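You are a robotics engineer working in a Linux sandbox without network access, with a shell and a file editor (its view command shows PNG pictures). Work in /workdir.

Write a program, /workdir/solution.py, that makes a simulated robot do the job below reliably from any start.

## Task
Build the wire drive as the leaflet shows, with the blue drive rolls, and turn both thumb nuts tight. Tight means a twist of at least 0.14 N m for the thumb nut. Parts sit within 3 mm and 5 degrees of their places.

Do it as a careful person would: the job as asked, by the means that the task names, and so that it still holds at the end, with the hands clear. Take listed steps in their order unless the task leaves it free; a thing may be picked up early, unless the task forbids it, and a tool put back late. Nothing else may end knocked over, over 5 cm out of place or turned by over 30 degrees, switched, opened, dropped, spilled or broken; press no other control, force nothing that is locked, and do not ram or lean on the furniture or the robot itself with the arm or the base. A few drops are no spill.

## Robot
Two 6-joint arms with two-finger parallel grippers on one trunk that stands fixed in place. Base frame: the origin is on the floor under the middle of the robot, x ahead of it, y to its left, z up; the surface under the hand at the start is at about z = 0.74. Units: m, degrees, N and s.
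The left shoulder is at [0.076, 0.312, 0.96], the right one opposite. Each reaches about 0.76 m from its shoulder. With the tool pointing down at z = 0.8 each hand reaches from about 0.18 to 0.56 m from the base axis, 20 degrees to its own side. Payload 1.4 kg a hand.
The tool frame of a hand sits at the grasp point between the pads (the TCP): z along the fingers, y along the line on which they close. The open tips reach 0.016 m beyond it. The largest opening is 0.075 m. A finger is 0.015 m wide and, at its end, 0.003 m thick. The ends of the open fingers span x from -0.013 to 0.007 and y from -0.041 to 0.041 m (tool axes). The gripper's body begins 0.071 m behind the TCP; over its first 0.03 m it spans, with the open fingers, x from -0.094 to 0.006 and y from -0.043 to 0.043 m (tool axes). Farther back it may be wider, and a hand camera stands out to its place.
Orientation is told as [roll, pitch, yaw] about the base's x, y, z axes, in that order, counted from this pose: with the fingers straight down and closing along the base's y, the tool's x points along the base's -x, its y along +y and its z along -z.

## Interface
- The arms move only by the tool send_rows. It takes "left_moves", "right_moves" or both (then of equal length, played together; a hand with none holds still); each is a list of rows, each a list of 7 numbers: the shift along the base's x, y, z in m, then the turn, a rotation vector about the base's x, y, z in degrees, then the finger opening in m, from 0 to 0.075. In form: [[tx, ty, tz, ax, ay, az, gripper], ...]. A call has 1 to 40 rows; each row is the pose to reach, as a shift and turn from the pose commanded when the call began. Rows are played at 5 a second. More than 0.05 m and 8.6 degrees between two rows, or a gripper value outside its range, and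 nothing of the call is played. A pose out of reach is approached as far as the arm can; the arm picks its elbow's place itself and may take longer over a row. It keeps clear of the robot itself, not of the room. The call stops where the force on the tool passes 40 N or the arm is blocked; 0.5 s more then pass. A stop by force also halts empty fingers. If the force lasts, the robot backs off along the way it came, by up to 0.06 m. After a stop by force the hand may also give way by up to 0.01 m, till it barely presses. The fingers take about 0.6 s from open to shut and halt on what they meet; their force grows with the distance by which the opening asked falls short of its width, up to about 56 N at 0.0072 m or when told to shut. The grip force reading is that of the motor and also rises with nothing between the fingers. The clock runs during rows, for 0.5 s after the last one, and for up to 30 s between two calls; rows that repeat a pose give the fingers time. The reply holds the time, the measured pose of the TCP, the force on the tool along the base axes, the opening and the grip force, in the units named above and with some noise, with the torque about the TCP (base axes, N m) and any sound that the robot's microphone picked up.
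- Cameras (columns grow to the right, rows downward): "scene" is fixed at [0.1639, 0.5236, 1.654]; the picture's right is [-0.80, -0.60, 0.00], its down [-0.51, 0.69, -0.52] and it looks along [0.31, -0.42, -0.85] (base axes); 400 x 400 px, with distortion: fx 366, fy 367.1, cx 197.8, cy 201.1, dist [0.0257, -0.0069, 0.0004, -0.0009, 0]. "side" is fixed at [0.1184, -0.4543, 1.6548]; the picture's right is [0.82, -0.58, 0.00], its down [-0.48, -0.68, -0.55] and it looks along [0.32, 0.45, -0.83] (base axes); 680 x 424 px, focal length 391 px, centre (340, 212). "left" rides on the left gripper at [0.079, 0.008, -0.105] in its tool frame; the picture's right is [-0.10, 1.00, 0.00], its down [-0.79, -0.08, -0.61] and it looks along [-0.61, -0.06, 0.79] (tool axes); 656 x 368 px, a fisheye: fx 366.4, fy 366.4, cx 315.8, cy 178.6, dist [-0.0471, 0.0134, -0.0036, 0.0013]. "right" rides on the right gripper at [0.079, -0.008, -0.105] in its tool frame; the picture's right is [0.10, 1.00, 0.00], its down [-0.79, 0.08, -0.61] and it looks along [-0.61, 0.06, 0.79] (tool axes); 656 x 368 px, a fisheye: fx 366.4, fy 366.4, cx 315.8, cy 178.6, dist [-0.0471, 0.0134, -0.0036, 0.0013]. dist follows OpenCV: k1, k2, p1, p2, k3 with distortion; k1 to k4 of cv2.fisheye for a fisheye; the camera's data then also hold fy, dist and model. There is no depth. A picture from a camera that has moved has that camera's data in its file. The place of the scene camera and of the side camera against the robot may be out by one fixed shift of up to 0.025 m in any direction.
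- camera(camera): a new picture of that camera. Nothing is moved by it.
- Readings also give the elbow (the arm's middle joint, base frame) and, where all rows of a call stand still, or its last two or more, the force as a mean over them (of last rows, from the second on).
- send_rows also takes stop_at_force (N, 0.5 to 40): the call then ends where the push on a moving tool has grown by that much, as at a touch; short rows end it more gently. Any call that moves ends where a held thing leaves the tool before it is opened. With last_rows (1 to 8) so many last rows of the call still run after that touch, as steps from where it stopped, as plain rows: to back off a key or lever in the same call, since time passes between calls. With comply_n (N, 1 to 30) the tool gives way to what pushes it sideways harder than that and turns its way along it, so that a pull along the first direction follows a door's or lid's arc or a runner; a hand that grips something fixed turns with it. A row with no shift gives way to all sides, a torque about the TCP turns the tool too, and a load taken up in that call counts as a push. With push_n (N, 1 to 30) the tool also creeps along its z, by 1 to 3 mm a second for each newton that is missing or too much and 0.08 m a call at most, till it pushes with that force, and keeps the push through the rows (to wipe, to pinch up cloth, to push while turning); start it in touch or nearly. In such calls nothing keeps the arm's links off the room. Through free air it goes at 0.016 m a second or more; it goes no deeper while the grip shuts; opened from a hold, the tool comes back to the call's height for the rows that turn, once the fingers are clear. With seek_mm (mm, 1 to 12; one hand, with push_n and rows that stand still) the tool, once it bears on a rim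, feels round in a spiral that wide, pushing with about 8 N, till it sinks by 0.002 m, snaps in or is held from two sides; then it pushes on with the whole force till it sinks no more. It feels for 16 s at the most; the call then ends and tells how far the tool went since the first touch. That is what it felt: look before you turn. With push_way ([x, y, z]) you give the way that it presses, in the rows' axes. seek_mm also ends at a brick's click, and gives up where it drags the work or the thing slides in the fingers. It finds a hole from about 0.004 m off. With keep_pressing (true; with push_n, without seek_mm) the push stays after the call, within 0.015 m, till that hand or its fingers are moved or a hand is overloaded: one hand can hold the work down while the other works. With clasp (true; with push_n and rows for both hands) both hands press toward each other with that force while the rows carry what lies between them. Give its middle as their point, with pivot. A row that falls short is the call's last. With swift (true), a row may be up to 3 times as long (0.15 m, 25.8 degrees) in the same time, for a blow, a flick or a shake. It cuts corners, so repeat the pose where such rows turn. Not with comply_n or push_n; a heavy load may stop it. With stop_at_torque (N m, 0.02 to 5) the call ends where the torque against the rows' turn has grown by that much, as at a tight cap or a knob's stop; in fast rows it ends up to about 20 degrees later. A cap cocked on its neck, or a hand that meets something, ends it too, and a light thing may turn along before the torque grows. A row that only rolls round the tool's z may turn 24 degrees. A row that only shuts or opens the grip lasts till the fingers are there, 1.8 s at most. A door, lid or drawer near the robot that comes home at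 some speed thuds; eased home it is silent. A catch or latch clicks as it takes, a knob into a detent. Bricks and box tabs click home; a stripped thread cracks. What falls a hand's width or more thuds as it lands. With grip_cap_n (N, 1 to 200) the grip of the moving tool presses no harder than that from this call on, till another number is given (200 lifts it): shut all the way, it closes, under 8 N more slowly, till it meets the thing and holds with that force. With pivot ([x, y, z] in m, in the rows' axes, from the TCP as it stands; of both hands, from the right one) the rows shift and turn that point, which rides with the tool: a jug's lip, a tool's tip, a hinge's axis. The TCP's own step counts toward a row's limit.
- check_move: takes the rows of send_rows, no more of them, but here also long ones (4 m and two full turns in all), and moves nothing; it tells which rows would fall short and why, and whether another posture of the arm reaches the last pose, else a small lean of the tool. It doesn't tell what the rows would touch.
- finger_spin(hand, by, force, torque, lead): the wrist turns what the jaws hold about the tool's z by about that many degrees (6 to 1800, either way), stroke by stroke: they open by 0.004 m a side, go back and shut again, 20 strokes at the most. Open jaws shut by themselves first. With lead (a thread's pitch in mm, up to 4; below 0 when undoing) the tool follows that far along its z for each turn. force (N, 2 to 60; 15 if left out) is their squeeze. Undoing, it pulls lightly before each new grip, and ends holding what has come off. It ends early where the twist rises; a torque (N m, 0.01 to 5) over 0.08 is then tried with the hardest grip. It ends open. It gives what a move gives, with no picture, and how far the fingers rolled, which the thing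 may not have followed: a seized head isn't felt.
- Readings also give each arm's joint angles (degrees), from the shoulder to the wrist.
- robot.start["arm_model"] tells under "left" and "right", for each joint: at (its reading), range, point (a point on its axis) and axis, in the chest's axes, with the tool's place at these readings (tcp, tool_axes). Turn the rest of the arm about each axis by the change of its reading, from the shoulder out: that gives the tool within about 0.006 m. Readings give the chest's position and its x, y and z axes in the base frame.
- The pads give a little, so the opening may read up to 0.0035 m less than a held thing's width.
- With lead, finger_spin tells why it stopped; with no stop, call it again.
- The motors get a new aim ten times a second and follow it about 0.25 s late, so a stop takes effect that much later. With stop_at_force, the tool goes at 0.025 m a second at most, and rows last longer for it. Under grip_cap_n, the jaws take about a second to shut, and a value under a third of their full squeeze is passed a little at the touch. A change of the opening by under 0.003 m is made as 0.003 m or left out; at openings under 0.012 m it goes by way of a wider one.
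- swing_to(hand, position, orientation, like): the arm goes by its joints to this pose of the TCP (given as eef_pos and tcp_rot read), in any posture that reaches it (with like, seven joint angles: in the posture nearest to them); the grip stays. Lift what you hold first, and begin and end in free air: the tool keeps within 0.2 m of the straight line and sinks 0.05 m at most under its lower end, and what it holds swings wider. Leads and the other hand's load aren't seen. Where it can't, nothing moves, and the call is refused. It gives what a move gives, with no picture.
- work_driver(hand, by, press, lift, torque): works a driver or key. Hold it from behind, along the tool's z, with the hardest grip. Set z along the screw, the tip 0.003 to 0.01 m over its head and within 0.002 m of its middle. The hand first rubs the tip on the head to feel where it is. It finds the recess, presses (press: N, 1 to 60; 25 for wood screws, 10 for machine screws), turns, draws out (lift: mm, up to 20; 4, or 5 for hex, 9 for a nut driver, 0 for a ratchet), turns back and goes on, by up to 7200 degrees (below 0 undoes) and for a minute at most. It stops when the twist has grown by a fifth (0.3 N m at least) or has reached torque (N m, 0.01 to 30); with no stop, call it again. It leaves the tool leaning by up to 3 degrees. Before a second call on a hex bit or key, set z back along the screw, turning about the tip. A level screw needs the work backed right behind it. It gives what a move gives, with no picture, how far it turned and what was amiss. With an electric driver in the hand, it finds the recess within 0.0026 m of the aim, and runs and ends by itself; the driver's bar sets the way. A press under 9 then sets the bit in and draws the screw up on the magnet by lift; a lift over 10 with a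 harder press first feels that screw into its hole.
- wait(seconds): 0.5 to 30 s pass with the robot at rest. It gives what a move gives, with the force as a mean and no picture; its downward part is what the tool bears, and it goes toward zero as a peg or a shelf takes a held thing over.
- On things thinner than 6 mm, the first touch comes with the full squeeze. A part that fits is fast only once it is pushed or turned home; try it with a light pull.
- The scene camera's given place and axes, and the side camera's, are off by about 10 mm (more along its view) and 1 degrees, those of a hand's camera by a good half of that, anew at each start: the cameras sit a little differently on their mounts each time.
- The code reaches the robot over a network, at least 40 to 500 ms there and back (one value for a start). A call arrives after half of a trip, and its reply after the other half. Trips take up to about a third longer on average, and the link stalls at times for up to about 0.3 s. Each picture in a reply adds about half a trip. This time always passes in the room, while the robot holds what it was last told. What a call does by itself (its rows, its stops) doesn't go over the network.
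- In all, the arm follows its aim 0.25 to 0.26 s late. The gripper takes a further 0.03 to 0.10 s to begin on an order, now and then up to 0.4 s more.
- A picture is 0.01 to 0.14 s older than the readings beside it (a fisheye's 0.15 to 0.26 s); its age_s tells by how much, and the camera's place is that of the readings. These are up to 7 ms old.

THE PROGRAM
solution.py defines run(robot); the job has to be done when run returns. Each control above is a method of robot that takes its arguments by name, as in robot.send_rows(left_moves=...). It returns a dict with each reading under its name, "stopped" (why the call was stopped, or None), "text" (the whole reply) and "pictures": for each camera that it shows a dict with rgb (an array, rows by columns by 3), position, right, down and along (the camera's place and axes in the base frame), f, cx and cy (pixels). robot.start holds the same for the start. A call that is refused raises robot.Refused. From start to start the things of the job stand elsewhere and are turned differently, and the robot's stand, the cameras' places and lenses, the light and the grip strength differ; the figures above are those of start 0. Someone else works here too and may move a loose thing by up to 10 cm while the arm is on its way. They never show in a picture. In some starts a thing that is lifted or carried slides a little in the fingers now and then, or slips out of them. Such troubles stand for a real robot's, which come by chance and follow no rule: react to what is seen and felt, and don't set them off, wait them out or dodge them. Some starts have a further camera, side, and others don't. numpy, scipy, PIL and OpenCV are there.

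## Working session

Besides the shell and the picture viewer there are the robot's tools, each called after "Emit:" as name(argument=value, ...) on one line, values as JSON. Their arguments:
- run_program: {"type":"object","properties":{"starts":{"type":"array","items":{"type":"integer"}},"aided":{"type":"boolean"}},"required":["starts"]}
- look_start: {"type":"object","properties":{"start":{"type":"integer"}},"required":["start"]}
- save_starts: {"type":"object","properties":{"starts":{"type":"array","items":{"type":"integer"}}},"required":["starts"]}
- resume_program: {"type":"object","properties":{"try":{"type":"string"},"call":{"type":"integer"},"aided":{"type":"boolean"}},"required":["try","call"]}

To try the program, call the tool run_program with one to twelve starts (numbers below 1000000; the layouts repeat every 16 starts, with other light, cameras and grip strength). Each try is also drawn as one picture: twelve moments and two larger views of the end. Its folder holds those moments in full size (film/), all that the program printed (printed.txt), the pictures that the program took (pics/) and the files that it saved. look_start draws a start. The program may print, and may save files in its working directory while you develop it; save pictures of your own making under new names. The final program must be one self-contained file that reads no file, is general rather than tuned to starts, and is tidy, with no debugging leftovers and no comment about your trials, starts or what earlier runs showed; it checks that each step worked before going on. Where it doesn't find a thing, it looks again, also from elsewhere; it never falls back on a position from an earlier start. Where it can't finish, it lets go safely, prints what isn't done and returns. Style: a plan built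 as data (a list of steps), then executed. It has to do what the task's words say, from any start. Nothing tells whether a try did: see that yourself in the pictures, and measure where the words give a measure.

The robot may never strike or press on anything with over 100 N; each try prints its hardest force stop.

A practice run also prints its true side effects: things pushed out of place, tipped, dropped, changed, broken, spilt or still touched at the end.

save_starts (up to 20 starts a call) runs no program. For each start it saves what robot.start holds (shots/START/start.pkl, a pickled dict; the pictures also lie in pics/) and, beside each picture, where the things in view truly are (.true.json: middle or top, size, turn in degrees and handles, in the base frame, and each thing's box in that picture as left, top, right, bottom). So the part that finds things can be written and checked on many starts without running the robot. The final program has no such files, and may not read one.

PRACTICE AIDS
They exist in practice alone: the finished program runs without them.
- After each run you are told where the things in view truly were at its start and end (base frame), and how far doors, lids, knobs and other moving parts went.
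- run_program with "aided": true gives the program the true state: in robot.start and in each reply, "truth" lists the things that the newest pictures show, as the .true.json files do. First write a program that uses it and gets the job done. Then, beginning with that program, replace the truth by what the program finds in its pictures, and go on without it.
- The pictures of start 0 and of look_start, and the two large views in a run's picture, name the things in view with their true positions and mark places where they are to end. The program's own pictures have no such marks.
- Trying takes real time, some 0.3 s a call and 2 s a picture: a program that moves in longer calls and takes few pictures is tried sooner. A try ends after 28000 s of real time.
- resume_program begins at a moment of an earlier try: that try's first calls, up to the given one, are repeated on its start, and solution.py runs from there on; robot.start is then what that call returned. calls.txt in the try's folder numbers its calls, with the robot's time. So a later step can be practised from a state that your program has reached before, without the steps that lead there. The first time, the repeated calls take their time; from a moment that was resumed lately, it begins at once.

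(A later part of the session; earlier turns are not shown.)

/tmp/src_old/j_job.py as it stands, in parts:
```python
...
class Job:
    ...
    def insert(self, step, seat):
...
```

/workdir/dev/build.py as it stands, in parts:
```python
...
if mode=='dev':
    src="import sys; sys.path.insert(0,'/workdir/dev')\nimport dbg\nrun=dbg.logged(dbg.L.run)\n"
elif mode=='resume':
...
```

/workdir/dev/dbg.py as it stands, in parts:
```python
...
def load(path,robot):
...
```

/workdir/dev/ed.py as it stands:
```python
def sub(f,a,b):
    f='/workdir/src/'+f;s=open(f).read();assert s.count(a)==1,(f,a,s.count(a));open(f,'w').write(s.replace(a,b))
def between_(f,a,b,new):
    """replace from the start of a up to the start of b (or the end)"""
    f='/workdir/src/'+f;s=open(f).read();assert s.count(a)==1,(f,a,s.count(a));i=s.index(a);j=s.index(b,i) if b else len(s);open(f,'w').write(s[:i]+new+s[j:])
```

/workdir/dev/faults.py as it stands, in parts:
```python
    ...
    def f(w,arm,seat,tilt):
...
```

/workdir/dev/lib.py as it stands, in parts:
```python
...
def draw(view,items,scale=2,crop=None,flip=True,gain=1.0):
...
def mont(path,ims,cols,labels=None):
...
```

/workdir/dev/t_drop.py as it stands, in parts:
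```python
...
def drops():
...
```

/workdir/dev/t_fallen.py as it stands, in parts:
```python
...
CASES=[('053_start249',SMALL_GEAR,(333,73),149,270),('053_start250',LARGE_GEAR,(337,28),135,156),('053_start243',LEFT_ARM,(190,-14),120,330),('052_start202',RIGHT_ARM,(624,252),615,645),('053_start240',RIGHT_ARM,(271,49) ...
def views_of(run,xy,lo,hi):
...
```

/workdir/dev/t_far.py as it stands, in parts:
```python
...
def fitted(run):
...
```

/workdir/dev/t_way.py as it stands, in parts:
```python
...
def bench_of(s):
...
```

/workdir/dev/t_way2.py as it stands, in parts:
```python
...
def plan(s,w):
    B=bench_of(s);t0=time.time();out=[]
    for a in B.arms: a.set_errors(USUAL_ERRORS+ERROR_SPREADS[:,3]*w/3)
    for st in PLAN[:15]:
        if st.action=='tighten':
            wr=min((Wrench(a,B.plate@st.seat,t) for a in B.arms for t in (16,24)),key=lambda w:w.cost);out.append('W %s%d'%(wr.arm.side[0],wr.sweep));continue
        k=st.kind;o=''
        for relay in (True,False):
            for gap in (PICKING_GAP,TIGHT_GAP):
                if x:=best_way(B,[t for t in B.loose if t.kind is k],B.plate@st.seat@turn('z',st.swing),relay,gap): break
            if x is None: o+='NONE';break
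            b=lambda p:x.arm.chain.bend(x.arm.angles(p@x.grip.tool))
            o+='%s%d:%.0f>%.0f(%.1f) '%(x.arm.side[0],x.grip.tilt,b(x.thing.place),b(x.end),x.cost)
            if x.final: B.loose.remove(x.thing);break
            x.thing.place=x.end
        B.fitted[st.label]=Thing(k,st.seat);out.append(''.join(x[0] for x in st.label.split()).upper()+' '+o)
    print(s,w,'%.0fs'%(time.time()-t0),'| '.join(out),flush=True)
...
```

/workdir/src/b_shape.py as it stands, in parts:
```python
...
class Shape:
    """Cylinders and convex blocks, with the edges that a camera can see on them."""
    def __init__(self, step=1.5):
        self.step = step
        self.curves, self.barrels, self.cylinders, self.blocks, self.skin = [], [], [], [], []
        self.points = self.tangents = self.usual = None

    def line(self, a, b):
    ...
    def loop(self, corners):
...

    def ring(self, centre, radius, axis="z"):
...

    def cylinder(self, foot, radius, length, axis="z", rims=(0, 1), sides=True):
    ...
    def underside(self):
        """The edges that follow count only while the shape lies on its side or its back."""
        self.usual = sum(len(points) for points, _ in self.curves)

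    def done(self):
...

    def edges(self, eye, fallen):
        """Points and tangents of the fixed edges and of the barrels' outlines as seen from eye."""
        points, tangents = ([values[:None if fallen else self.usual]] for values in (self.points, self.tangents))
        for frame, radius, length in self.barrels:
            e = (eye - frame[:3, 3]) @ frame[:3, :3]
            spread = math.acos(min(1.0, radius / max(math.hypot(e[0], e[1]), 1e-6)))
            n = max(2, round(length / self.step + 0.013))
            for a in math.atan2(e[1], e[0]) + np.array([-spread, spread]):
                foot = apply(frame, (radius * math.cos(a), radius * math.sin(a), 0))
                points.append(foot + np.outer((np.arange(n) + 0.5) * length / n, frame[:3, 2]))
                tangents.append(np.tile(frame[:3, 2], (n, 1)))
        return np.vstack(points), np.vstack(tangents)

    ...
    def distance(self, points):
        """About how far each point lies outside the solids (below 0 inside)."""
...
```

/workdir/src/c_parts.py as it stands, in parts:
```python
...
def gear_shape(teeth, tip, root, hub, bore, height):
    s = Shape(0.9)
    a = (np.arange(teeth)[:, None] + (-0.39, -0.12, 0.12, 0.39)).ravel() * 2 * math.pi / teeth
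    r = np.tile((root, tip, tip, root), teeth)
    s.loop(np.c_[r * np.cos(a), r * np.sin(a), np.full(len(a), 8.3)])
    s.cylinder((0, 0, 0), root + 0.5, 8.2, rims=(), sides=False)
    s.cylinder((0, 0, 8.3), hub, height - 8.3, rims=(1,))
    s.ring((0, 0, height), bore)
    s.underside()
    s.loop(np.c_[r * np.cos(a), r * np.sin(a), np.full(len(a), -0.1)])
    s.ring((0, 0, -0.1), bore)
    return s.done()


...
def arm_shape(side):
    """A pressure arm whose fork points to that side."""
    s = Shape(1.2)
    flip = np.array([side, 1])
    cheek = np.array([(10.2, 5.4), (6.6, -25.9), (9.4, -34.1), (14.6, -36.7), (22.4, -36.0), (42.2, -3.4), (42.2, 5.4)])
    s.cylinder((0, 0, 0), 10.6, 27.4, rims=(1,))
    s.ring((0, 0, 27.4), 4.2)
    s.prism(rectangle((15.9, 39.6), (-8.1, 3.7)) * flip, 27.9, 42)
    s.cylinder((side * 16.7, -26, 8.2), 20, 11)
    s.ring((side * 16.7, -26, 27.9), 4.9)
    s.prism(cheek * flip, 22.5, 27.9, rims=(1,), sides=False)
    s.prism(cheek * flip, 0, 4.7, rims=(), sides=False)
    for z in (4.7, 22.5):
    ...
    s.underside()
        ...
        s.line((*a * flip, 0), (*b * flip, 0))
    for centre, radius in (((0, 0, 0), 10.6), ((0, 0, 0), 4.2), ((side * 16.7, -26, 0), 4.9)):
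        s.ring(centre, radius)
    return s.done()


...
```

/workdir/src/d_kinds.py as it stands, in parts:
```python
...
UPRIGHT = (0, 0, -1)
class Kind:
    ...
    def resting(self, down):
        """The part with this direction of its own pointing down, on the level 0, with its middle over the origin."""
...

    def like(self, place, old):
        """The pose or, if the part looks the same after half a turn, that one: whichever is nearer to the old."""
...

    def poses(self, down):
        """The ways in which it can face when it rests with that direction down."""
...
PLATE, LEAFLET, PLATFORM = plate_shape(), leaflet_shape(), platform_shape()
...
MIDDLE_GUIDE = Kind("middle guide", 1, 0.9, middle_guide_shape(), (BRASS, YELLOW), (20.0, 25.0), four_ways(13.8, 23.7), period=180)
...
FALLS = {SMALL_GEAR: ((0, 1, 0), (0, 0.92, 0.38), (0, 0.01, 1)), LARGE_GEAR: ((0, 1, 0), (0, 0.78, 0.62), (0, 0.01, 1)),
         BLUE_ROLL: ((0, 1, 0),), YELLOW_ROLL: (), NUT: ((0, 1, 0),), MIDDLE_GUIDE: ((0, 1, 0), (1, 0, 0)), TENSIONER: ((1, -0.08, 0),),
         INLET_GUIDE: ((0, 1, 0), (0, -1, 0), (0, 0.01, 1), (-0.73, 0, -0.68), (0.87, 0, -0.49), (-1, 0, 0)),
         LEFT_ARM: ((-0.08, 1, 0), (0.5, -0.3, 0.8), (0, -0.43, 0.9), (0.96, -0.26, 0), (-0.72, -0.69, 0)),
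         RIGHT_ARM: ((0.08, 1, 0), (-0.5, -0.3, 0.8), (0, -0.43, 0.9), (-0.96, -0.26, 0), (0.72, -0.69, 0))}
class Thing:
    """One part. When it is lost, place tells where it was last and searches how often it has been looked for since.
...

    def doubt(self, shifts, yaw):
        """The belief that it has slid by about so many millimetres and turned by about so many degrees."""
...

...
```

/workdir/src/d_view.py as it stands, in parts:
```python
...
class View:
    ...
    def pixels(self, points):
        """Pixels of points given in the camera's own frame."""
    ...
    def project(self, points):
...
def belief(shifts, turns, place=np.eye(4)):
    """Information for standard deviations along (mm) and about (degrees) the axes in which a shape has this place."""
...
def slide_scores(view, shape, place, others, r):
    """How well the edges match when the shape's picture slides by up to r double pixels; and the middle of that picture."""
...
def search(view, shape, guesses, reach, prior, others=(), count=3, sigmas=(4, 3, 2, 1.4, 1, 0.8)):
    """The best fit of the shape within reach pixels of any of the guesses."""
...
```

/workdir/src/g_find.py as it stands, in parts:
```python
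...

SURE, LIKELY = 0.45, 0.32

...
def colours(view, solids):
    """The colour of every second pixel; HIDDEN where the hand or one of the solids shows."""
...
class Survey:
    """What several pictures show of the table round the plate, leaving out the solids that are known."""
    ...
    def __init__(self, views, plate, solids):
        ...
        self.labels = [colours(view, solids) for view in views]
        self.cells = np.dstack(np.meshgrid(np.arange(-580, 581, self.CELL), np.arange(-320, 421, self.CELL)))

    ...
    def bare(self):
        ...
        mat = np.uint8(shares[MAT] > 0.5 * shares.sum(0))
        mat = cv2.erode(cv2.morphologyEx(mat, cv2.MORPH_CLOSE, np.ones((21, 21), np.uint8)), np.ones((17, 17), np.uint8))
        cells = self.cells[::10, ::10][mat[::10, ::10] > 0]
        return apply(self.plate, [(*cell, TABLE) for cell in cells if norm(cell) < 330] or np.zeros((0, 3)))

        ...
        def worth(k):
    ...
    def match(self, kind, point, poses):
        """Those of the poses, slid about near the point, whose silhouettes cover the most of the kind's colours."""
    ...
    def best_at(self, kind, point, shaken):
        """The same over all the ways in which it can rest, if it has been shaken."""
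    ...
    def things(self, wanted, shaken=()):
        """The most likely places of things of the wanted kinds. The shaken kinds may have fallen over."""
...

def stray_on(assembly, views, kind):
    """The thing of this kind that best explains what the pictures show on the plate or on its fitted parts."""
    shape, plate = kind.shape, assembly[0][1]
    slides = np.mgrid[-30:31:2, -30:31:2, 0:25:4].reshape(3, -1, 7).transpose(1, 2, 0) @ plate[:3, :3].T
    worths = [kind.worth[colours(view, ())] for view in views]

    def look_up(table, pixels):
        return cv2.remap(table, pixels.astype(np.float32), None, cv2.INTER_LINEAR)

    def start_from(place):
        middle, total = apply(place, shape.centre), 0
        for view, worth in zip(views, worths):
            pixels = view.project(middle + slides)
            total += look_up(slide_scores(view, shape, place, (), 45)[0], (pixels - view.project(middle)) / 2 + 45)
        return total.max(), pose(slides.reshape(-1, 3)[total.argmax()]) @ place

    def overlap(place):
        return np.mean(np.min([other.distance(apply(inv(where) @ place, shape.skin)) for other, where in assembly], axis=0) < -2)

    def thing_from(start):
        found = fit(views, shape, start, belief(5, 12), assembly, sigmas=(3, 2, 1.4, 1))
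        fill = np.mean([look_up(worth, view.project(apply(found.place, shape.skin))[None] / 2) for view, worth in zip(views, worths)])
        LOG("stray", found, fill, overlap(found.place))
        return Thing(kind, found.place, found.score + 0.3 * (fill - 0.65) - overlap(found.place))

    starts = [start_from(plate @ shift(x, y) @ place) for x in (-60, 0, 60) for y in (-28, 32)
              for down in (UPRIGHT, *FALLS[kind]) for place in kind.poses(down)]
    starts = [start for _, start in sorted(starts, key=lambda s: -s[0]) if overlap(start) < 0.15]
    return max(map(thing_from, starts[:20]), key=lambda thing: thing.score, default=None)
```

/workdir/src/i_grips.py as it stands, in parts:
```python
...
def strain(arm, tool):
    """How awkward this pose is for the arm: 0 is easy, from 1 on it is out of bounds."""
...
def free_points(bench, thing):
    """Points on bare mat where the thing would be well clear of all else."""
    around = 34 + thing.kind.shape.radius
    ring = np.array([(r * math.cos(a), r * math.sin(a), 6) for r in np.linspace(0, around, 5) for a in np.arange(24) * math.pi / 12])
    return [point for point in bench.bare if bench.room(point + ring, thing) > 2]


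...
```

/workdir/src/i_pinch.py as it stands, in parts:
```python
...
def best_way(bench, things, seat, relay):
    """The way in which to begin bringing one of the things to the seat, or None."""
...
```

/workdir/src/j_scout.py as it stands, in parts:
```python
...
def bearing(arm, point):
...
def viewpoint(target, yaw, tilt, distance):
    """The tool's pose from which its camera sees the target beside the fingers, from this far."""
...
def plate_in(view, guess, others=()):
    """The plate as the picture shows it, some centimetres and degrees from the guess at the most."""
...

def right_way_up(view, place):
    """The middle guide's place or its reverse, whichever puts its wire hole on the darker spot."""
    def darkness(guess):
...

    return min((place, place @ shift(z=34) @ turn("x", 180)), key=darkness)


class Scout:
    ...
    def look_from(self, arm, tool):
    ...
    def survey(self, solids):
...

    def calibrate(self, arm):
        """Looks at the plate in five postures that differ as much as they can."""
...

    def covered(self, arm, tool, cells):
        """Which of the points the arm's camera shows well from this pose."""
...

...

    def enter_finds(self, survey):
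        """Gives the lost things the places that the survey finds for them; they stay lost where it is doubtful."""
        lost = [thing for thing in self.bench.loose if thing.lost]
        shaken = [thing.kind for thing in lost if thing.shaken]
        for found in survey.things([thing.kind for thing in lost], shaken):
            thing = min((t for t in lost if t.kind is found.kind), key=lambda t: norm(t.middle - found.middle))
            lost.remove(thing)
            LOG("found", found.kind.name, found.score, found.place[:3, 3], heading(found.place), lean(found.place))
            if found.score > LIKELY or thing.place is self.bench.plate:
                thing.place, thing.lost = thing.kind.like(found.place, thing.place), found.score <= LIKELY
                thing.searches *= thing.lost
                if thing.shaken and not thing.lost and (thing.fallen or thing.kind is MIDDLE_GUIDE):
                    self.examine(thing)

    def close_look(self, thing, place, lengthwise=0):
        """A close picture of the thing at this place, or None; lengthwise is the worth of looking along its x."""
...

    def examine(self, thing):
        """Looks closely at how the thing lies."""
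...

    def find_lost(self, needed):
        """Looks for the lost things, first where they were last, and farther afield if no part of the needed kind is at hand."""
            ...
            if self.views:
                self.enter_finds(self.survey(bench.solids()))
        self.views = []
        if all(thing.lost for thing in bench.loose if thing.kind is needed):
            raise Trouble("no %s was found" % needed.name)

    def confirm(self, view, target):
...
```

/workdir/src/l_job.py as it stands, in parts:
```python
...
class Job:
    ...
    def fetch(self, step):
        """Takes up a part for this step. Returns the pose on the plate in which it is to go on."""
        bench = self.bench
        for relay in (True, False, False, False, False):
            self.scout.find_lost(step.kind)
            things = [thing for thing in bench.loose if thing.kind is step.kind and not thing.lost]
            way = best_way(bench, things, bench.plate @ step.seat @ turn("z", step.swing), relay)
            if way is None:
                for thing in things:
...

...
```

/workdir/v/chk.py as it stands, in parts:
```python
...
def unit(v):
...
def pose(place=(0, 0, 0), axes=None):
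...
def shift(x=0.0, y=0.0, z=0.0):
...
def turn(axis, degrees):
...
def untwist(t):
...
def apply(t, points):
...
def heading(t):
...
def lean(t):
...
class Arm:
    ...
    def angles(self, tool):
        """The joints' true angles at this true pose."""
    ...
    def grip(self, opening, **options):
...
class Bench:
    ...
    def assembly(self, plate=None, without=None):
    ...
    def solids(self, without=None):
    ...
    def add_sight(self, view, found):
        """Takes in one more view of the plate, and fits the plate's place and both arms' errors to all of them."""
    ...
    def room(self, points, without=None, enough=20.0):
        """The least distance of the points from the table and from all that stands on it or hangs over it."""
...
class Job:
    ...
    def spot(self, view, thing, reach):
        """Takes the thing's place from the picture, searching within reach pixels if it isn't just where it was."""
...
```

View /workdir/v/a.png

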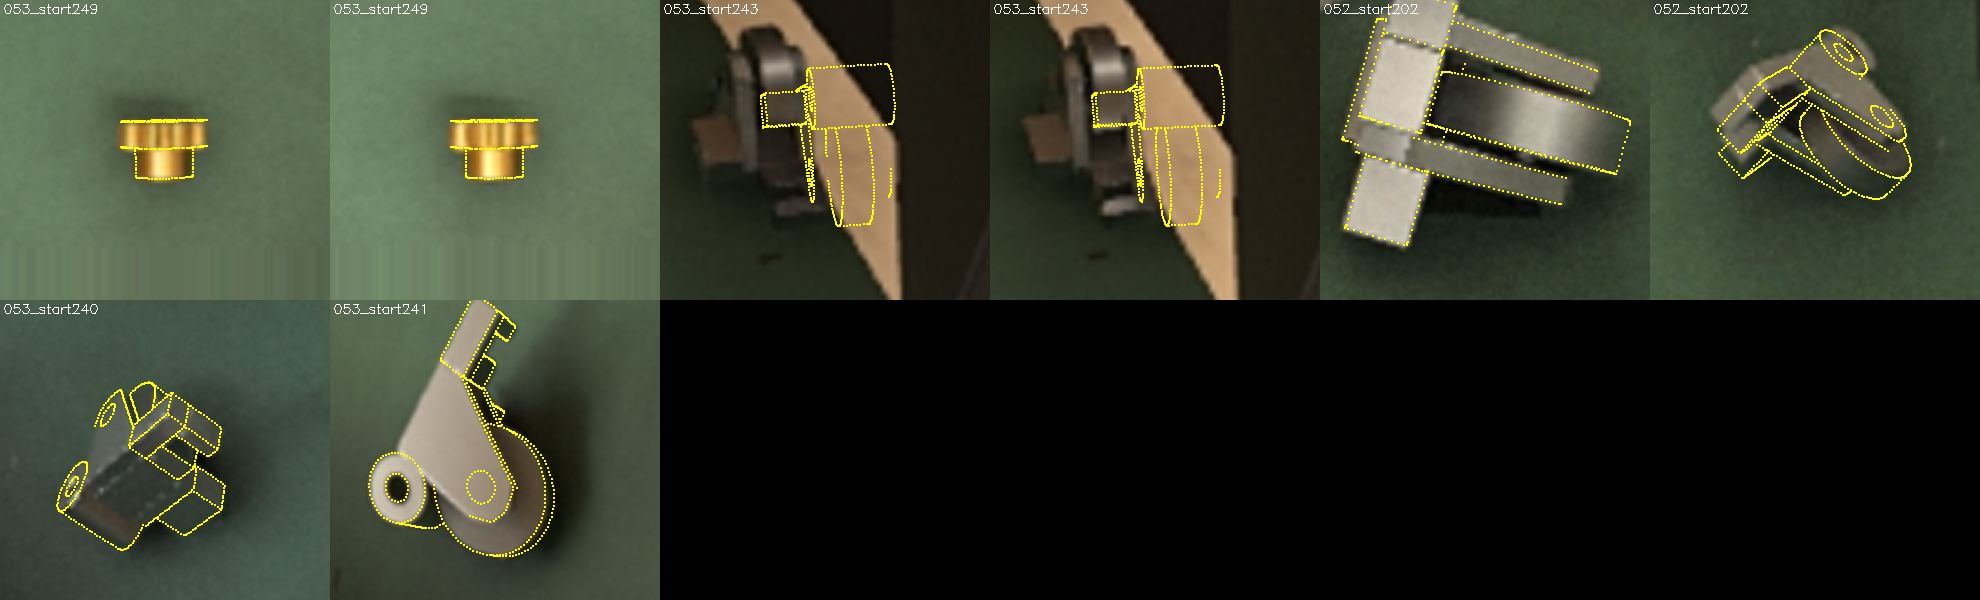

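```bash
cd /workdir; python3 - <<'E'
import sys;sys.path.insert(0,'/workdir/dev')
from ed import *
sub('c_parts.py','''    for centre, radius in (((0, 0, 0), 10.6), ((0, 0, 0), 4.2), ((side * 16.7, -26, 0), 4.9)):
        s.ring(centre, radius)
''','''    for radius in (10.6, 4.2):
        s.ring((0, 0, 0), radius)
''')
E
cd dev; cat > t_g.py <<'E'
from t_fallen import *
def variant(kind,args,mode):
    teeth,tip,root,hub,bore,height=args
    s=Shape(0.9)
    a=(np.arange(teeth)[:,None]+(-0.39,-0.12,0.12,0.39)).ravel()*2*math.pi/teeth;r=np.tile((root,tip,tip,root),teeth)
    if mode=='plain': s.cylinder((0,0,0),tip-0.3,8.2)
    else:
        s.cylinder((0,0,0),root+0.5,8.2,rims=(),sides=False)
        for z in (8.3,-0.1): s.loop(np.c_[r*np.cos(a),r*np.sin(a),np.full(len(a),z)])
    s.cylinder((0,0,8.3),hub,height-8.3,rims=(1,));s.ring((0,0,height),bore);s.ring((0,0,-0.1),bore)
    return s.done()
ims=[]
for (run,k,xy,lo,hi),args,down in zip(CASES,((12,13.45,11.95,8.96,4.03,18),(20,20.9,19.15,10.67,5.07,20)),((0,0.92,0.38),(0,1,0))):
    P,vs=views_of(run,xy,lo,hi)
    S=Survey([v for v in vs if not hasattr(v,'lone')],P,[(PLATE,P)])
    print('fills',[round(m[0],2) for m in S.match(k,np.array([*xy,740.]),k.poses(down))[:3]])
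    for mode in ('teeth','plain'):
        sh=variant(k,args,mode);out=[]
        for v in [v for v in vs if not hasattr(v,'lone')]:
            g=[pose((*xy,740))@p for p in k.poses(down)];f=search(v,sh,g,16,belief((4,4,2),(3,3,8),g[0]),(),5,(2.5,1.6,1));out.append('%.2f'%f.score);ims.append(draw(v,[(sh,f.place)],3,(80,80)))
        print(run,mode,out)
mont('../v/a.png',ims,8)
E
python3 t_g.py
```

```text
fills [np.float64(0.38), np.float64(0.36), np.float64(0.33)]
053_start249 teeth ['0.32', '0.47', '0.31', '0.41']
053_start249 plain ['0.37', '0.48', '0.40', '0.43']
fills [np.float64(0.0), np.float64(0.0), np.float64(0.0)]
053_start250 teeth []
053_start250 plain []
```

View /workdir/v/a.png

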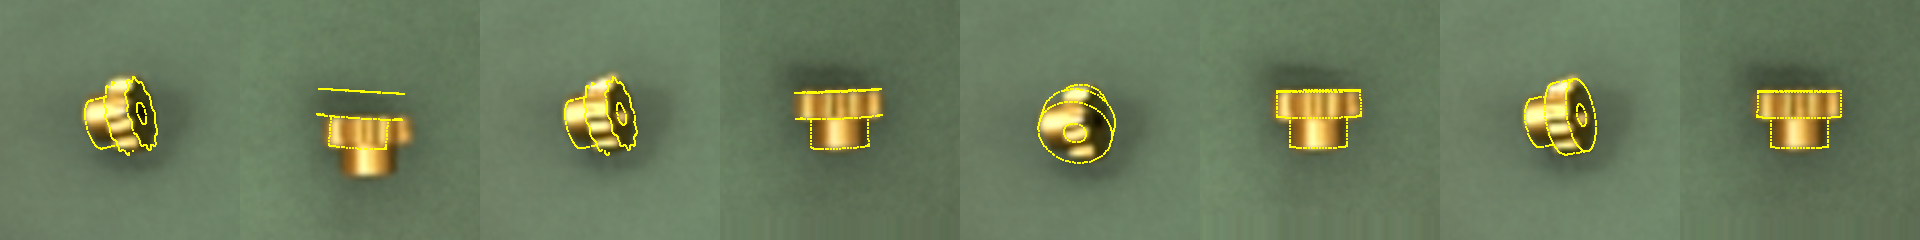

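```bash
cd /workdir; cat > /tmp/e3.py <<'E'
import sys;sys.path.insert(0,'/workdir/dev')
from ed import *
sub('b_shape.py','''        self.points = self.tangents = self.usual = None
''','''        self.points = self.tangents = self.upper_points = self.upper_barrels = None
''')
sub('b_shape.py','''        self.usual = sum(len(points) for points, _ in self.curves)
''','''        self.upper_points, self.upper_barrels = sum(len(points) for points, _ in self.curves), len(self.barrels)
''')
sub('b_shape.py','''self.usual]] for values in (self.points, self.tangents))
        for frame, radius, length in self.barrels:''','''self.upper_points]] for values in (self.points, self.tangents))
        for frame, radius, length in self.barrels[:None if fallen else self.upper_barrels]:''')
sub('c_parts.py','''    s.ring((0, 0, -0.1), bore)
''','''    s.ring((0, 0, -0.1), bore)
    s.barrels.append((np.eye(4), tip - 0.2, 8.2))
''')
sub('g_find.py','SURE, LIKELY = 0.45, 0.32','SURE, LIKELY, FAINT = 0.45, 0.32, 0.17')
sub('g_find.py','np.arange(-320, 421, self.CELL)','np.arange(-368, 421, self.CELL)')
sub('g_find.py','''        mat = cv2.erode(cv2.morphologyEx(mat, cv2.MORPH_CLOSE, np.ones((21, 21), np.uint8)), np.ones((17, 17), np.uint8))
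        cells = self.cells[::10, ::10][mat[::10, ::10] > 0]
''','''        mat = cv2.erode(cv2.dilate(mat, np.ones((21, 21), np.uint8)), np.ones((43, 43), np.uint8), borderValue=0)
        cells = self.cells[2::10, ::10][mat[2::10, ::10] > 0]
''')
between_('g_find.py','def stray_on(',None,'''def stray_on(assembly, views, kind):
    """The thing of this kind that best explains what the pictures show on the plate or on its fitted parts."""
    shape, plate = kind.shape, assembly[0][1]
    slides = np.mgrid[-30:31:2, -30:31:2, 0:25:4].reshape(3, -1, 7).transpose(1, 2, 0) @ plate[:3, :3].T
    worths = [kind.worth[colours(view, ())] for view in views]

    def look_up(table, pixels):
        return cv2.remap(table, pixels.astype(np.float32), None, cv2.INTER_LINEAR)

    def overlap(place):
        return np.mean(np.min([other.distance(apply(inv(where) @ place, shape.skin)) for other, where in assembly], axis=0) < -2)

    def slid(place):
        middle = apply(place, shape.centre)
        total = sum(look_up(slide_scores(view, shape, place, (), 45)[0], (view.project(middle + slides) - view.project(middle)) / 2 + 45)
                    for view in views)
        return total.max(), pose(slides.reshape(-1, 3)[total.argmax()]) @ place

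    def thing_from(start):
        found = fit(views, shape, start, belief(5, 12), assembly, sigmas=(3, 2, 1.4, 1))
        fill = np.mean([look_up(worth, view.project(apply(found.place, shape.skin))[None] / 2) for view, worth in zip(views, worths)])
        LOG("stray", found, fill, overlap(found.place))
        return Thing(kind, found.place, found.score * min(1, found.length / 300) + 0.3 * (fill - 0.65) - overlap(found.place))

    starts = [slid(plate @ shift(x, y) @ place) for x in (-60, 0, 60) for y in (-28, 32)
              for down in (UPRIGHT, *FALLS[kind]) for place in kind.poses(down)]
    starts = [start for _, start in sorted(starts, key=lambda s: (overlap(s[1]) > 0.15, -s[0]))[:24]]
    best = max(map(thing_from, starts), key=lambda thing: thing.score)
    for size in (35, 25, 15):
        turns = [pose(shape.centre) @ turn(axis, a) @ pose(-shape.centre) for axis in "xyz" for a in (-size, size)]
        best = max(best, *(thing_from(best.place @ change) for change in turns), key=lambda thing: thing.score)
    return best
''')
sub('i_grips.py','''    ring = np.array([(r * math.cos(a), r * math.sin(a), 6) for r in np.linspace(0, around, 5) for a in np.arange(24) * math.pi / 12])
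    return [point for point in bench.bare if bench.room(point + ring, thing) > 2]''',
'''    ring = np.array([(r * math.cos(a), r * math.sin(a), 6) for r in np.linspace(0, around, 5) for a in np.arange(24) * math.pi / 12])
    return [point for point in bench.bare if bench.room(point + ring, thing) > 2 and PLATFORM.distance(point[None] + (0, 0, 125))[0] > 75]''')
sub('i_grips.py','well clear of all else."""','well clear of all else, and the hand clear of the arms\' board."""')
between_('j_scout.py','    def calibrate(self, arm):','    def covered(','''    def postures(self, arm, height):
        """Five poses, at least this high over the plate, that show it with joint angles that differ as much as they can."""
        centre = self.bench.plate[:3, 3]
        tools = [viewpoint(centre, bearing(arm, centre) + yaw, tilt, distance)
                 for yaw in range(-75, 76, 15) for tilt in (0, 10, 20, 30, 38) for distance in (230, 260, 300)]
        options = [(tool, arm.angles(tool)) for tool in tools if strain(arm, tool) < 0.5 and tool[2, 3] > centre[2] + height]
        chosen = sorted(options, key=lambda o: strain(arm, o[0]) + abs(o[1][5]) / 100 - o[0][2, 3] / 200)[:1]
        while 0 < len(chosen) < 5:
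            chosen.append(max(options, key=lambda o: min(norm((o[1] - q) * (2, 2, 1, 1, 1, 0.5)) for _, q in chosen)))
        return [tool for tool, _ in chosen[:1] + sorted(chosen[1:], key=lambda o: o[1][5])]

    def calibrate(self, arm):
        """Learns the arm's errors from pictures of the plate."""
        bench = self.bench
        for tool in self.postures(arm, 85):
            view = self.look_from(arm, tool)
            found = plate_in(view, bench.plate)
            LOG("calibrate", arm.side, found.score, untwist(inv(bench.plate) @ found.place) / DEGREES)
            if found.score > 0.38:
                bench.add_sight(view, found)

''')
between_('j_scout.py','    def enter_finds(','    def close_look(','''    def enter_finds(self, survey):
        """Gives the lost things the places that the survey finds for them. The longer a dropped thing is missed, the less is asked."""
        lost = [thing for thing in self.bench.loose if thing.lost]
        for found in survey.things([thing.kind for thing in lost], [thing.kind for thing in lost if thing.shaken]):
            thing = min((t for t in lost if t.kind is found.kind), key=lambda t: norm(t.middle - found.middle))
            lost.remove(thing)
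            LOG("found", found.kind.name, found.score, found.place[:3, 3], heading(found.place), lean(found.place))
            if thing.shaken and found.score > FAINT and (found.score < LIKELY or found.fallen or found.kind is MIDDLE_GUIDE):
                found = self.examine(found)
            if found.score > LIKELY - 0.03 * np.clip(thing.searches - 1, 0, 3) * thing.shaken:
                thing.found_at(found.place)
            elif thing.place is self.bench.plate:
                thing.place = found.place

''')
between_('j_scout.py','    def examine(','    def find_lost(','''    def examine(self, found):
        """What a close look makes of a thing that was found on the mat."""
        bench, view = self.bench, self.close_look(found, found.place, 10)
        if view is not None:
            self.views.append(view)
            closer = self.survey(bench.solids()).best_at(found.kind, found.middle * (1, 1, 0) + (0, 0, bench.table), True)
            LOG("examine", view, closer)
            if closer is not None and closer.score > min(found.score, LIKELY):
                found = closer
            found.place = right_way_up(view, found)
        return found

    def search_plate(self, thing):
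        """Looks whether a dropped thing lies on the plate."""
        bench = self.bench
        arm = min(bench.arms, key=lambda a: norm(bench.plate[:3, 3] - a.chain.base))
        views = [self.look_from(arm, tool) for tool in self.postures(arm, 100)]
        for view in views:
            view.frame = bench.plate @ inv(fit([view], PLATE, bench.plate, belief(1.5, 0.3), bench.assembly()[1:]).place) @ view.frame
        found = stray_on(bench.assembly(), views, thing.kind)
        LOG("strayed", views, found, bench)
        if found.score > LIKELY:
            view = max(views, key=lambda v: abs(unit(v.frame[:3, 3] - found.middle) @ found.place[:3, 0]))
            thing.found_at(right_way_up(view, found))

''')
sub('j_scout.py','''                self.enter_finds(self.survey(bench.solids()))
        self.views = []''','''                self.enter_finds(self.survey(bench.solids()))
            for thing in lost:
                if thing.lost and thing.shaken and thing.searches % 4 == 1:
                    self.search_plate(thing)
        self.views = []''')
sub('j_scout.py','''def right_way_up(view, place):
    """The middle guide's place or its reverse, whichever puts its wire hole on the darker spot."""''','''def right_way_up(view, thing):
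    """The thing's place. For the middle guide it may be the reverse: whichever puts its wire hole on the darker spot."""''')
sub('j_scout.py','''    return min((place, place @ shift(z=34) @ turn("x", 180)), key=darkness)''','''    return min((thing.place, thing.place @ shift(z=34) @ turn("x", 180)), key=darkness) if thing.kind is MIDDLE_GUIDE else thing.place''')
sub('d_kinds.py','''    def doubt(self, shifts, yaw):''','''    def found_at(self, place):
        self.place, self.lost, self.searches = self.kind.like(place, self.place), False, 0

    def doubt(self, shifts, yaw):''')
E
python3 /tmp/e3.py; cd dev; cat > t_stray.py <<'E'
from t_way import *
from t_drop import drops
import lib as L
REC=[]
L.LOG=lambda tag,*a:REC.append((a[0].score,a[1],a[2],a[0].length,a[0].place)) if tag=='stray' else None
ims=[];ls=[];part=int(sys.argv[1]);out={}
for n,(tag,k,plate,last,vs) in enumerate(drops()):
    if n%2!=part: continue
    t0=time.time();REC.clear()
    for v in vs: v.frame=plate@inv(fit([v],PLATE,plate,belief(1.5,0.3)).place)@v.frame
    th=stray_on([(PLATE,plate)],vs,k);r=next(r for r in REC if r[4] is th.place);out[tag]=(k.name,inv(plate)@th.place,th.score)
    print(tag,k.name,'%.0fs score %.2f edge %.2f fill %.2f ov %.2f len %.0f rank %d'%(time.time()-t0,th.score,*r[:4],[x is r for x in REC].index(True)),th.middle.round(),'down',-th.place[2,:3],flush=True)
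pickle.dump(out,open('../v/stray%d.pkl'%part,'wb'))
E
(python3 t_stray.py 0 > ../v/s0.txt 2>&1 &) ; python3 t_stray.py 1; sleep 12; cat ../v/s0.txt
```

```text
241_0 left pressure arm 39s score 0.19 edge 0.13 fill 0.82 ov 0.00 len 3363 rank 12 [527. 100. 819.] down [ 0.    0.01 -1.  ]
242_0 right pressure arm 36s score 0.60 edge 0.51 fill 0.96 ov 0.00 len 3957 rank 1 [500.  85. 810.] down [ 0.  0. -1.]
243_1 inlet guide 21s score 0.57 edge 0.60 fill 0.56 ov 0.00 len 1290 rank 40 [514.  97. 798.] down [ 0. -1.  0.]
244_1 left pressure arm 36s score 0.18 edge 0.13 fill 0.88 ov 0.02 len 3512 rank 39 [505. -56. 816.] down [ 0.21  0.04 -0.98]
245_1 small gear 12s score 0.50 edge 0.50 fill 0.64 ov 0.00 len 1033 rank 38 [523.  56. 799.] down [ 0. -0.  1.]
247_0 middle guide 8s score 0.54 edge 0.63 fill 0.36 ov 0.00 len 695 rank 37 [514.  20. 798.] down [-0.01  1.   -0.01]
249_1 inlet guide 20s score 0.52 edge 0.57 fill 0.50 ov 0.00 len 1143 rank 39 [533.  97. 806.] down [-0.01 -0.02 -1.  ]
251_0 thumb nut 6s score 0.69 edge 0.62 fill 0.94 ov 0.02 len 886 rank 41 [501.  50. 799.] down [ 0.03  0.3  -0.95]
240_1 blue drive roll 8s score 0.76 edge 0.71 fill 0.83 ov 0.00 len 2162 rank 41 [458.  30. 796.] down [-0. -0. -1.]
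241_1 thumb nut 6s score 0.81 edge 0.77 fill 0.80 ov 0.00 len 714 rank 40 [505.  87. 798.] down [ 0.    0.01 -1.  ]
242_1 middle guide 9s score 0.43 edge 0.55 fill 0.26 ov 0.00 len 712 rank 31 [509.  29. 795.] down [ 0.03  1.   -0.01]
244_0 tensioner 11s score 0.49 edge 0.49 fill 0.65 ov 0.00 len 1990 rank 39 [509.   7. 804.] down [-0.77  0.03 -0.63]
245_0 inlet guide 22s score 0.56 edge 0.59 fill 0.55 ov 0.00 len 1121 rank 30 [492.  55. 798.] down [ 0. -1. -0.]
246_0 inlet guide 20s score 0.50 edge 0.54 fill 0.53 ov 0.00 len 1223 rank 30 [532.  83. 798.] down [ 0.    1.   -0.01]
247_1 blue drive roll 7s score 0.78 edge 0.75 fill 0.77 ov 0.00 len 2140 rank 29 [490. 117. 797.] down [ 0.   -0.01 -1.  ]
250_1 left pressure arm 38s score 0.15 edge 0.15 fill 0.69 ov 0.00 len 3360 rank 6 [533.  73. 822.] down [-0.05  0.03 -1.  ]
251_1 tensioner 11s score 0.40 edge 0.40 fill 0.68 ov 0.00 len 1829 rank 38 [498.  72. 804.] down [ 0.55  0.04 -0.84]
```

```bash
cd /workdir/dev; cat > t_stray2.py <<'E'
from t_way import *
import lib as L
L.LOG=lambda *a:None
def stage(s,k,last):
    B=bench_of(s);steps=[st for st in PLAN[:15] if st.action!='tighten'];idx=[i for i,st in enumerate(steps) if st.kind is k][-1 if last else 0]
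    for st in steps[:idx]:
        B.loose.remove([t for t in B.loose if t.kind is st.kind][0]);B.fitted[st.label]=Thing(st.kind,st.seat)
    return B,steps[idx],[t for t in B.loose if t.kind is k][0]
def show(w): return 'NONE' if w is None else '%s %.1f %s%s'%(w.arm.side[0],w.cost,'pinch' if w.grip.slanted else 'usual','' if w.final else ' relay')
if sys.argv[1]=='real':
    D={**pickle.load(open('../v/stray0.pkl','rb')),**pickle.load(open('../v/stray1.pkl','rb'))}
    for tag,(name,p,sc) in sorted(D.items()):
        if sc<0.32: continue
        k=next(k for k in KINDS if k.name==name);B=bench_of(int(tag[:3])%16);th=[t for t in B.loose if t.kind is k][0];th.place=B.plate@p;st=next(st for st in PLAN if st.kind is k);t0=time.time()
        print(tag,name,'lean %.0f'%lean(p),show(best_way(B,[th],B.plate@st.seat,True)),'%.0fs'%(time.time()-t0),flush=True)
else:
    rng=np.random.default_rng(int(sys.argv[1]))
    for k in (SMALL_GEAR,LARGE_GEAR,BLUE_ROLL,NUT,MIDDLE_GUIDE,INLET_GUIDE,LEFT_ARM,RIGHT_ARM,TENSIONER):
        out=[]
        for i in range(int(sys.argv[2])):
            B,st,th=stage(int(rng.integers(16)),k,rng.random()<0.5);downs=(UPRIGHT,UPRIGHT,*FALLS[k][:2]);down=downs[rng.integers(len(downs))]
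            best=None
            xy=rng.uniform((-70,-45),(70,45))
            for j in range(12):
                p=shift(*(xy+rng.normal(0,8,2)))@turn('z',rng.uniform(0,360))@k.resting(down)
                z=next(z for z in range(0,80) if min(sh.distance(apply(inv(w)@B.plate@shift(z=z)@p,k.shape.skin)).min() for sh,w in B.assembly())>-0.4)
                if best is None or z<best[0]: best=(z,p)
            th.place=B.plate@shift(z=best[0])@best[1]
            out.append('z%d l%.0f %s'%(best[0],lean(th.place),show(best_way(B,[th],B.plate@st.seat,True))))
        print(k.name,' | '.join(out),flush=True)
E
(timeout 500 python3 t_stray2.py real > ../v/s0.txt 2>&1 &) ; timeout 500 python3 t_stray2.py 1 5; cat ../v/s0.txt
```

```text
small gear z0 l90 l 7.4 pinch relay | z0 l112 r 8.7 pinch relay | z0 l0 l 1.0 usual | z0 l112 l 12.1 pinch relay | z0 l112 l 12.8 pinch relay
large gear z0 l128 r 14.6 pinch relay | z0 l0 l 0.5 usual | z0 l90 r 5.4 pinch relay | z0 l0 r 0.3 usual | z0 l128 l 16.2 pinch relay
blue drive roll z0 l90 l 5.7 pinch relay | z0 l90 r 5.4 pinch relay | z0 l0 l 4.7 usual | z8 l0 l 3.2 usual | z0 l0 l 5.0 usual
thumb nut z0 l0 l 2.8 usual | z0 l0 l 3.4 usual | z0 l90 l 5.3 pinch relay | z20 l0 l 2.2 usual | z0 l90 l 12.6 pinch relay
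middle guide z0 l90 l 9.1 pinch relay | z0 l90 l 5.3 pinch relay | z0 l90 l 6.3 pinch relay | z0 l90 l 7.7 pinch relay | z0 l0 l 5.8 usual
inlet guide z0 l0 l 4.9 usual | z0 l0 r 5.2 usual relay | z21 l90 l 10.2 pinch relay | z20 l0 r 4.0 usual relay | z0 l0 l 9.5 usual relay
left pressure arm z0 l0 l 0.9 usual | z0 l90 r 15.2 pinch relay | z30 l90 l 9.5 pinch relay | z27 l90 r 5.3 pinch relay | z27 l0 l 1.4 usual relay
right pressure arm z35 l0 l 2.1 usual | z28 l0 l 1.5 usual | z23 l144 r 14.9 pinch relay | z32 l90 l 10.2 pinch relay | z12 l144 r 14.3 pinch relay
tensioner z0 l0 l 2.1 usual relay | z26 l90 r 9.6 pinch relay | z26 l0 l 2.3 usual relay | z27 l0 l 4.2 usual | z27 l90 r 6.1 pinch relay
240_1 blue drive roll lean 0 l 2.6 usual 3s
241_1 thumb nut lean 0 l 1.3 usual 3s
242_0 right pressure arm lean 0 l 1.4 usual 1s
242_1 middle guide lean 90 r 13.4 pinch relay 16s
243_1 inlet guide lean 90 l 14.3 pinch relay 17s
244_0 tensioner lean 51 l 4.8 pinch relay 27s
245_0 inlet guide lean 90 r 12.9 pinch relay 3s
245_1 small gear lean 180 l 11.6 pinch relay 27s
246_0 inlet guide lean 90 l 13.1 pinch relay 1s
247_0 middle guide lean 89 r 13.8 pinch relay 2s
247_1 blue drive roll lean 0 l 2.7 usual 2s
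249_1 inlet guide lean 1 l 3.9 usual 0s
251_0 thumb nut lean 17 l 3.5 pinch relay 13s
251_1 tensioner lean 33 l 4.2 pinch relay 5s
```

```bash
cd /workdir; python3 - <<'E'
import sys;sys.path.insert(0,'/workdir/dev')
from ed import *
sub('l_job.py','''            way = best_way(bench, things, bench.plate @ step.seat @ turn("z", step.swing), relay)
''','''            strays = [thing for thing in things if thing.middle[2] > bench.plate[2, 3]]
            way = best_way(bench, strays, seat, relay) or best_way(bench, things, seat, relay)
''')
sub('l_job.py','''        """Takes up a part for this step. Returns the pose on the plate in which it is to go on."""
        bench = self.bench
        for relay in (True, False, False, False, False):
            self.scout.find_lost(step.kind)
''','''        """Takes up a part for this step, first of all one that has dropped on the plate. Returns the pose in which it is to go on."""
        bench = self.bench
        for relay in (True, False, False, False, False):
            self.scout.find_lost(step.kind)
            seat = bench.plate @ step.seat @ turn("z", step.swing)
''')
s=open('/workdir/dev/t_way2.py').read()
s=s.replace('''            for gap in (PICKING_GAP,TIGHT_GAP):
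                if x:=best_way(B,[t for t in B.loose if t.kind is k],B.plate@st.seat@turn('z',st.swing),relay,gap): break
''','''            x=best_way(B,[t for t in B.loose if t.kind is k],B.plate@st.seat@turn('z',st.swing),relay)
''').replace("o+='%s%d:%.0f>%.0f(%.1f) '%(x.arm.side[0],x.grip.tilt,","o+='%s%d:%.0f>%.0f(%.1f) '%(x.arm.side[0],getattr(x.grip,'tilt',999),")
open('/workdir/dev/t_way2.py','w').write(s)
E
cd dev; (timeout 550 python3 t_way2.py 0 0 1 2 3 4 5 6 7 > ../v/s0.txt 2>&1 &) ; timeout 550 python3 t_way2.py 0 8 9 10 11 12 13 14 15 > ../v/s1.txt 2>&1; sleep 15; cat ../v/s0.txt ../v/s1.txt | sed -e 's/:[0-9]*>[0-9]*//g' | cut -c1-330; cat faults.py
```

```text
0 0.0 38s SG l16(0.2) | LLG l16(0.3) | RLG l16(0.4) | LBR l16(1.9) | RBR r24(2.6) | LTN l24(1.6) | W l80| RTN r24(1.5) | W l80| MG l24(3.2) | IG l-8(5.0) | LPA l24(1.0) | RPA l32(1.6) | LT r28(4.0) l24(4.0) | RT r28(3.1) 
1 0.0 40s SG l16(0.2) | LLG l16(0.3) | RLG l28(1.5) | LBR r28(2.8) | RBR r40(5.0) | LTN r28(2.0) | W l80| RTN r24(1.5) | W l80| MG l24(3.0) | IG l16(3.8) | LPA l24(0.7) | RPA l32(1.6) | LT r24(4.1) l24(4.1) | RT r24(2.6) 
2 0.0 50s SG l16(0.2) | LLG l16(0.3) | RLG l16(0.4) | LBR r28(2.8) | RBR r24(2.6) | LTN r28(2.0) | W l80| RTN r24(1.8) | W l80| MG l24(3.1) | IG l-8(5.0) | LPA l24(0.7) | RPA l32(1.9) | LT r32(4.5) l16(4.3) | RT r36(2.9) r24(2.5) 
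3 0.0 53s SG l16(0.2) | LLG l16(0.3) | RLG l16(0.4) | LBR l24(2.6) | RBR r24(2.5) | LTN r28(2.0) | W l80| RTN r24(1.5) | W l80| MG l24(2.7) | IG l0(4.3) | LPA l36(2.1) | RPA l40(3.8) | LT r24(4.0) l24(4.1) | RT r48(4.9) r24(2.6) 
4 0.0 35s SG l24(0.6) | LLG r16(0.4) | RLG l28(1.1) | LBR r16(1.9) | RBR r16(2.0) | LTN r16(1.2) | W r80| RTN r24(1.7) | W r80| MG r16(4.0) | IG l24(4.1) | LPA l32(1.5) | RPA l28(1.3) r24(0.8) | LT r28(5.3) | RT r48(3.5) r24(2.2) 
5 0.0 50s SG l16(0.2) | LLG l16(0.3) | RLG l16(0.4) | LBR r28(2.8) | RBR r24(2.5) | LTN r28(2.1) | W l80| RTN r32(2.3) | W l80| MG l24(3.4) | IG l28(4.2) | LPA l24(0.9) | RPA l32(1.6) | LT r32(4.6) l24(4.4) | RT r32(3.8) r24(2.7) 
6 0.0 57s SG l16(0.3) | LLG l16(0.3) | RLG l16(0.4) | LBR l16(1.9) | RBR r24(2.5) | LTN l24(1.8) | W l80| RTN r24(1.5) | W l80| MG l24(3.3) | IG l16(3.4) | LPA l32(1.7) | RPA l36(4.2) | LT r24(4.1) l24(4.1) | RT r16(3.0) r24(2.6) 
7 0.0 41s SG l16(0.2) | LLG l16(0.3) | RLG l16(0.4) | LBR l16(2.1) | RBR r24(2.5) | LTN r28(2.0) | W l80| RTN r24(1.5) | W l80| MG l24(3.6) | IG l16(3.8) | LPA l32(1.5) | RPA l40(3.3) | LT r28(4.3) l24(4.3) | RT r36(4.8) 
8 0.0 34s SG r8(0.0) | LLG r8(0.2) | RLG r24(0.7) | LBR r8(1.6) | RBR r0(3.5) | LTN r0(1.2) | W r80| RTN r0(1.9) | W r80| MG r8(3.8) | IG r16(2.6) | LPA r44(3.2) | RPA r24(1.3) | LT r0(3.4) | RT r16(3.6) 
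9 0.0 61s SG l16(0.2) | LLG l16(0.3) | RLG l16(0.4) | LBR r28(2.8) | RBR r24(2.6) | LTN r28(2.0) | W l80| RTN r40(3.2) | W l80| MG l16(3.0) l24(2.7) | IG l0(4.9) | LPA l24(0.8) | RPA l32(2.1) | LT r16(4.0) l24(4.2) | RT r16(2.1) r24(2.4) 
10 0.0 61s SG l16(0.2) | LLG l16(0.3) | RLG l16(0.4) | LBR r28(2.8) | RBR r24(2.6) | LTN l24(1.5) | W l80| RTN r24(1.5) | W l80| MG l16(2.8) l24(2.8) | IG l16(3.4) | LPA l36(2.2) | RPA l36(3.1) | LT r24(4.3) l24(4.4) | RT r48(9.9) r24(2.8) 
11 0.0 46s SG l16(0.3) | LLG l16(0.3) | RLG l16(0.4) | LBR l16(2.0) | RBR r24(2.6) | LTN r28(2.0) | W l80| RTN r24(1.5) | W l80| MG l24(3.1) l24(2.7) | IG l16(3.4) | LPA l24(0.8) | RPA l32(1.7) | LT r24(4.1) l24(4.2) | RT r36(3.2) r24(2.5) 
12 0.0 34s SG l16(2.1) | LLG l16(0.3) | RLG l16(0.4) | LBR l16(2.1) | RBR r24(2.5) | LTN r28(2.0) | W l80| RTN r24(1.6) | W l80| MG l16(4.5) | IG l-8(5.0) | LPA l40(3.8) | RPA l32(1.7) | LT l28(5.2) | RT r24(2.7) 
13 0.0 46s SG l16(0.2) | LLG l16(0.3) | RLG l16(0.4) | LBR l16(1.9) | RBR r24(2.6) | LTN r28(2.2) | W l80| RTN r28(2.0) | W l80| MG l24(3.0) | IG l16(3.7) | LPA l24(0.9) | RPA l32(1.6) | LT r36(4.3) l24(4.0) | RT r48(3.9) r24(2.6) 
14 0.0 41s SG l16(0.2) | LLG l16(0.3) | RLG l24(1.3) | LBR l24(2.7) | RBR r24(2.5) | LTN r28(2.0) | W l80| RTN r24(1.5) | W l80| MG l24(4.1) | IG l-8(5.0) | LPA l24(0.7) | RPA l36(2.2) | LT r24(3.8) l24(4.1) | RT r24(2.9) 
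15 0.0 47s SG l16(0.2) | LLG l16(0.3) | RLG l16(0.4) | LBR l16(1.9) | RBR r24(2.6) | LTN r28(2.0) | W l80| RTN r36(2.7) | W l80| MG l24(3.3) | IG l28(4.0) | LPA l24(0.8) | RPA l32(1.6) | LT r28(4.1) l24(4.0) | RT r32(3.9) 
"""Practice only: brings about rare troubles at some start numbers so that their handling can be watched."""
from dbg import *
S=START[0]
def arm_off(label,deg,skip):
    fit0,review0=L.Job.fit,L.Job.review
    done=[]
    def check_(J,step):
        th=J.bench.fitted[step.label];J.unfit(step,J.plate@th.place)
        o=holds(J.bench,th,th.place,PLACING_GAP);J.take(Way(*o[0],th,th.place),TIGHT_GAP,from_mat=False);J.sight()
        J.lower(J.plate@step.seat@turn('z',deg),0.7);J.bench.fitted[step.label]=Thing(step.kind,step.seat);J.let_go(J.load.grip.width+7);print('FAULT turned',label,deg)
    def fit(J,step):
        if step.locks==label and skip: step.locks=None
        fit0(J,step)
        if step.label==label and not done: done.append(1);check_(J,step)
    L.Job.fit=fit
def tip(kind,axis,toward=0):
    take0=L.Job.take;done=[]
    def take(J,way,gap,from_mat=True):
        take0(J,way,gap,from_mat)
        if way.thing.kind is kind and not done:
            done.append(1);th=way.thing;arm=J.arm;B=J.bench
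            p=th.place.copy();p[:3,3]+=unit((B.plate[:3,3]-p[:3,3])*(1,1,0))*toward
            opts=[]
            for a,yaw,h in itertools.product((-52,52),range(0,360,20),(3,10,18)):
                e=shift(z=h)@p@turn('z',yaw)@kind.tipped(np.eye(3)[axis]*math.radians(a));t=e@inv(arm.load.held)
                opts.append((cost_of(B,arm,t,50,None)+h/5+10*(B.room(apply(e,kind.shape.skin))<5),t))
            c,t=min(opts,key=lambda o:o[0]);print('FAULT tip',kind.name,c)
            if c<math.inf:
                B.travel(arm,t);arm.grip(arm.opening+22);arm.go(arm.drawn_in(shift(z=50)@arm.aim));arm.opening=0
                raise Trouble('fault')
    L.Job.take=take
def wrench_tilt():
    init=L.Wrench.__init__
    def f(w,arm,seat,tilt):
        init(w,arm,seat,tilt);w.cost-=10*(tilt==24)
    L.Wrench.__init__=f
def setup():
    if S==129: wrench_tilt()
    if S==112: arm_off('left pressure arm',7,True)
    if S==113: arm_off('right pressure arm',18,False)
    if S==114: tip(MIDDLE_GUIDE,0,10);tip(NUT,0)
    if S==115: tip(TENSIONER,1);tip(INLET_GUIDE,0)
    if S==120: tip(SMALL_GEAR,0);tip(MIDDLE_GUIDE,1)
def run(robot):
    setup();L.run(robot)
```

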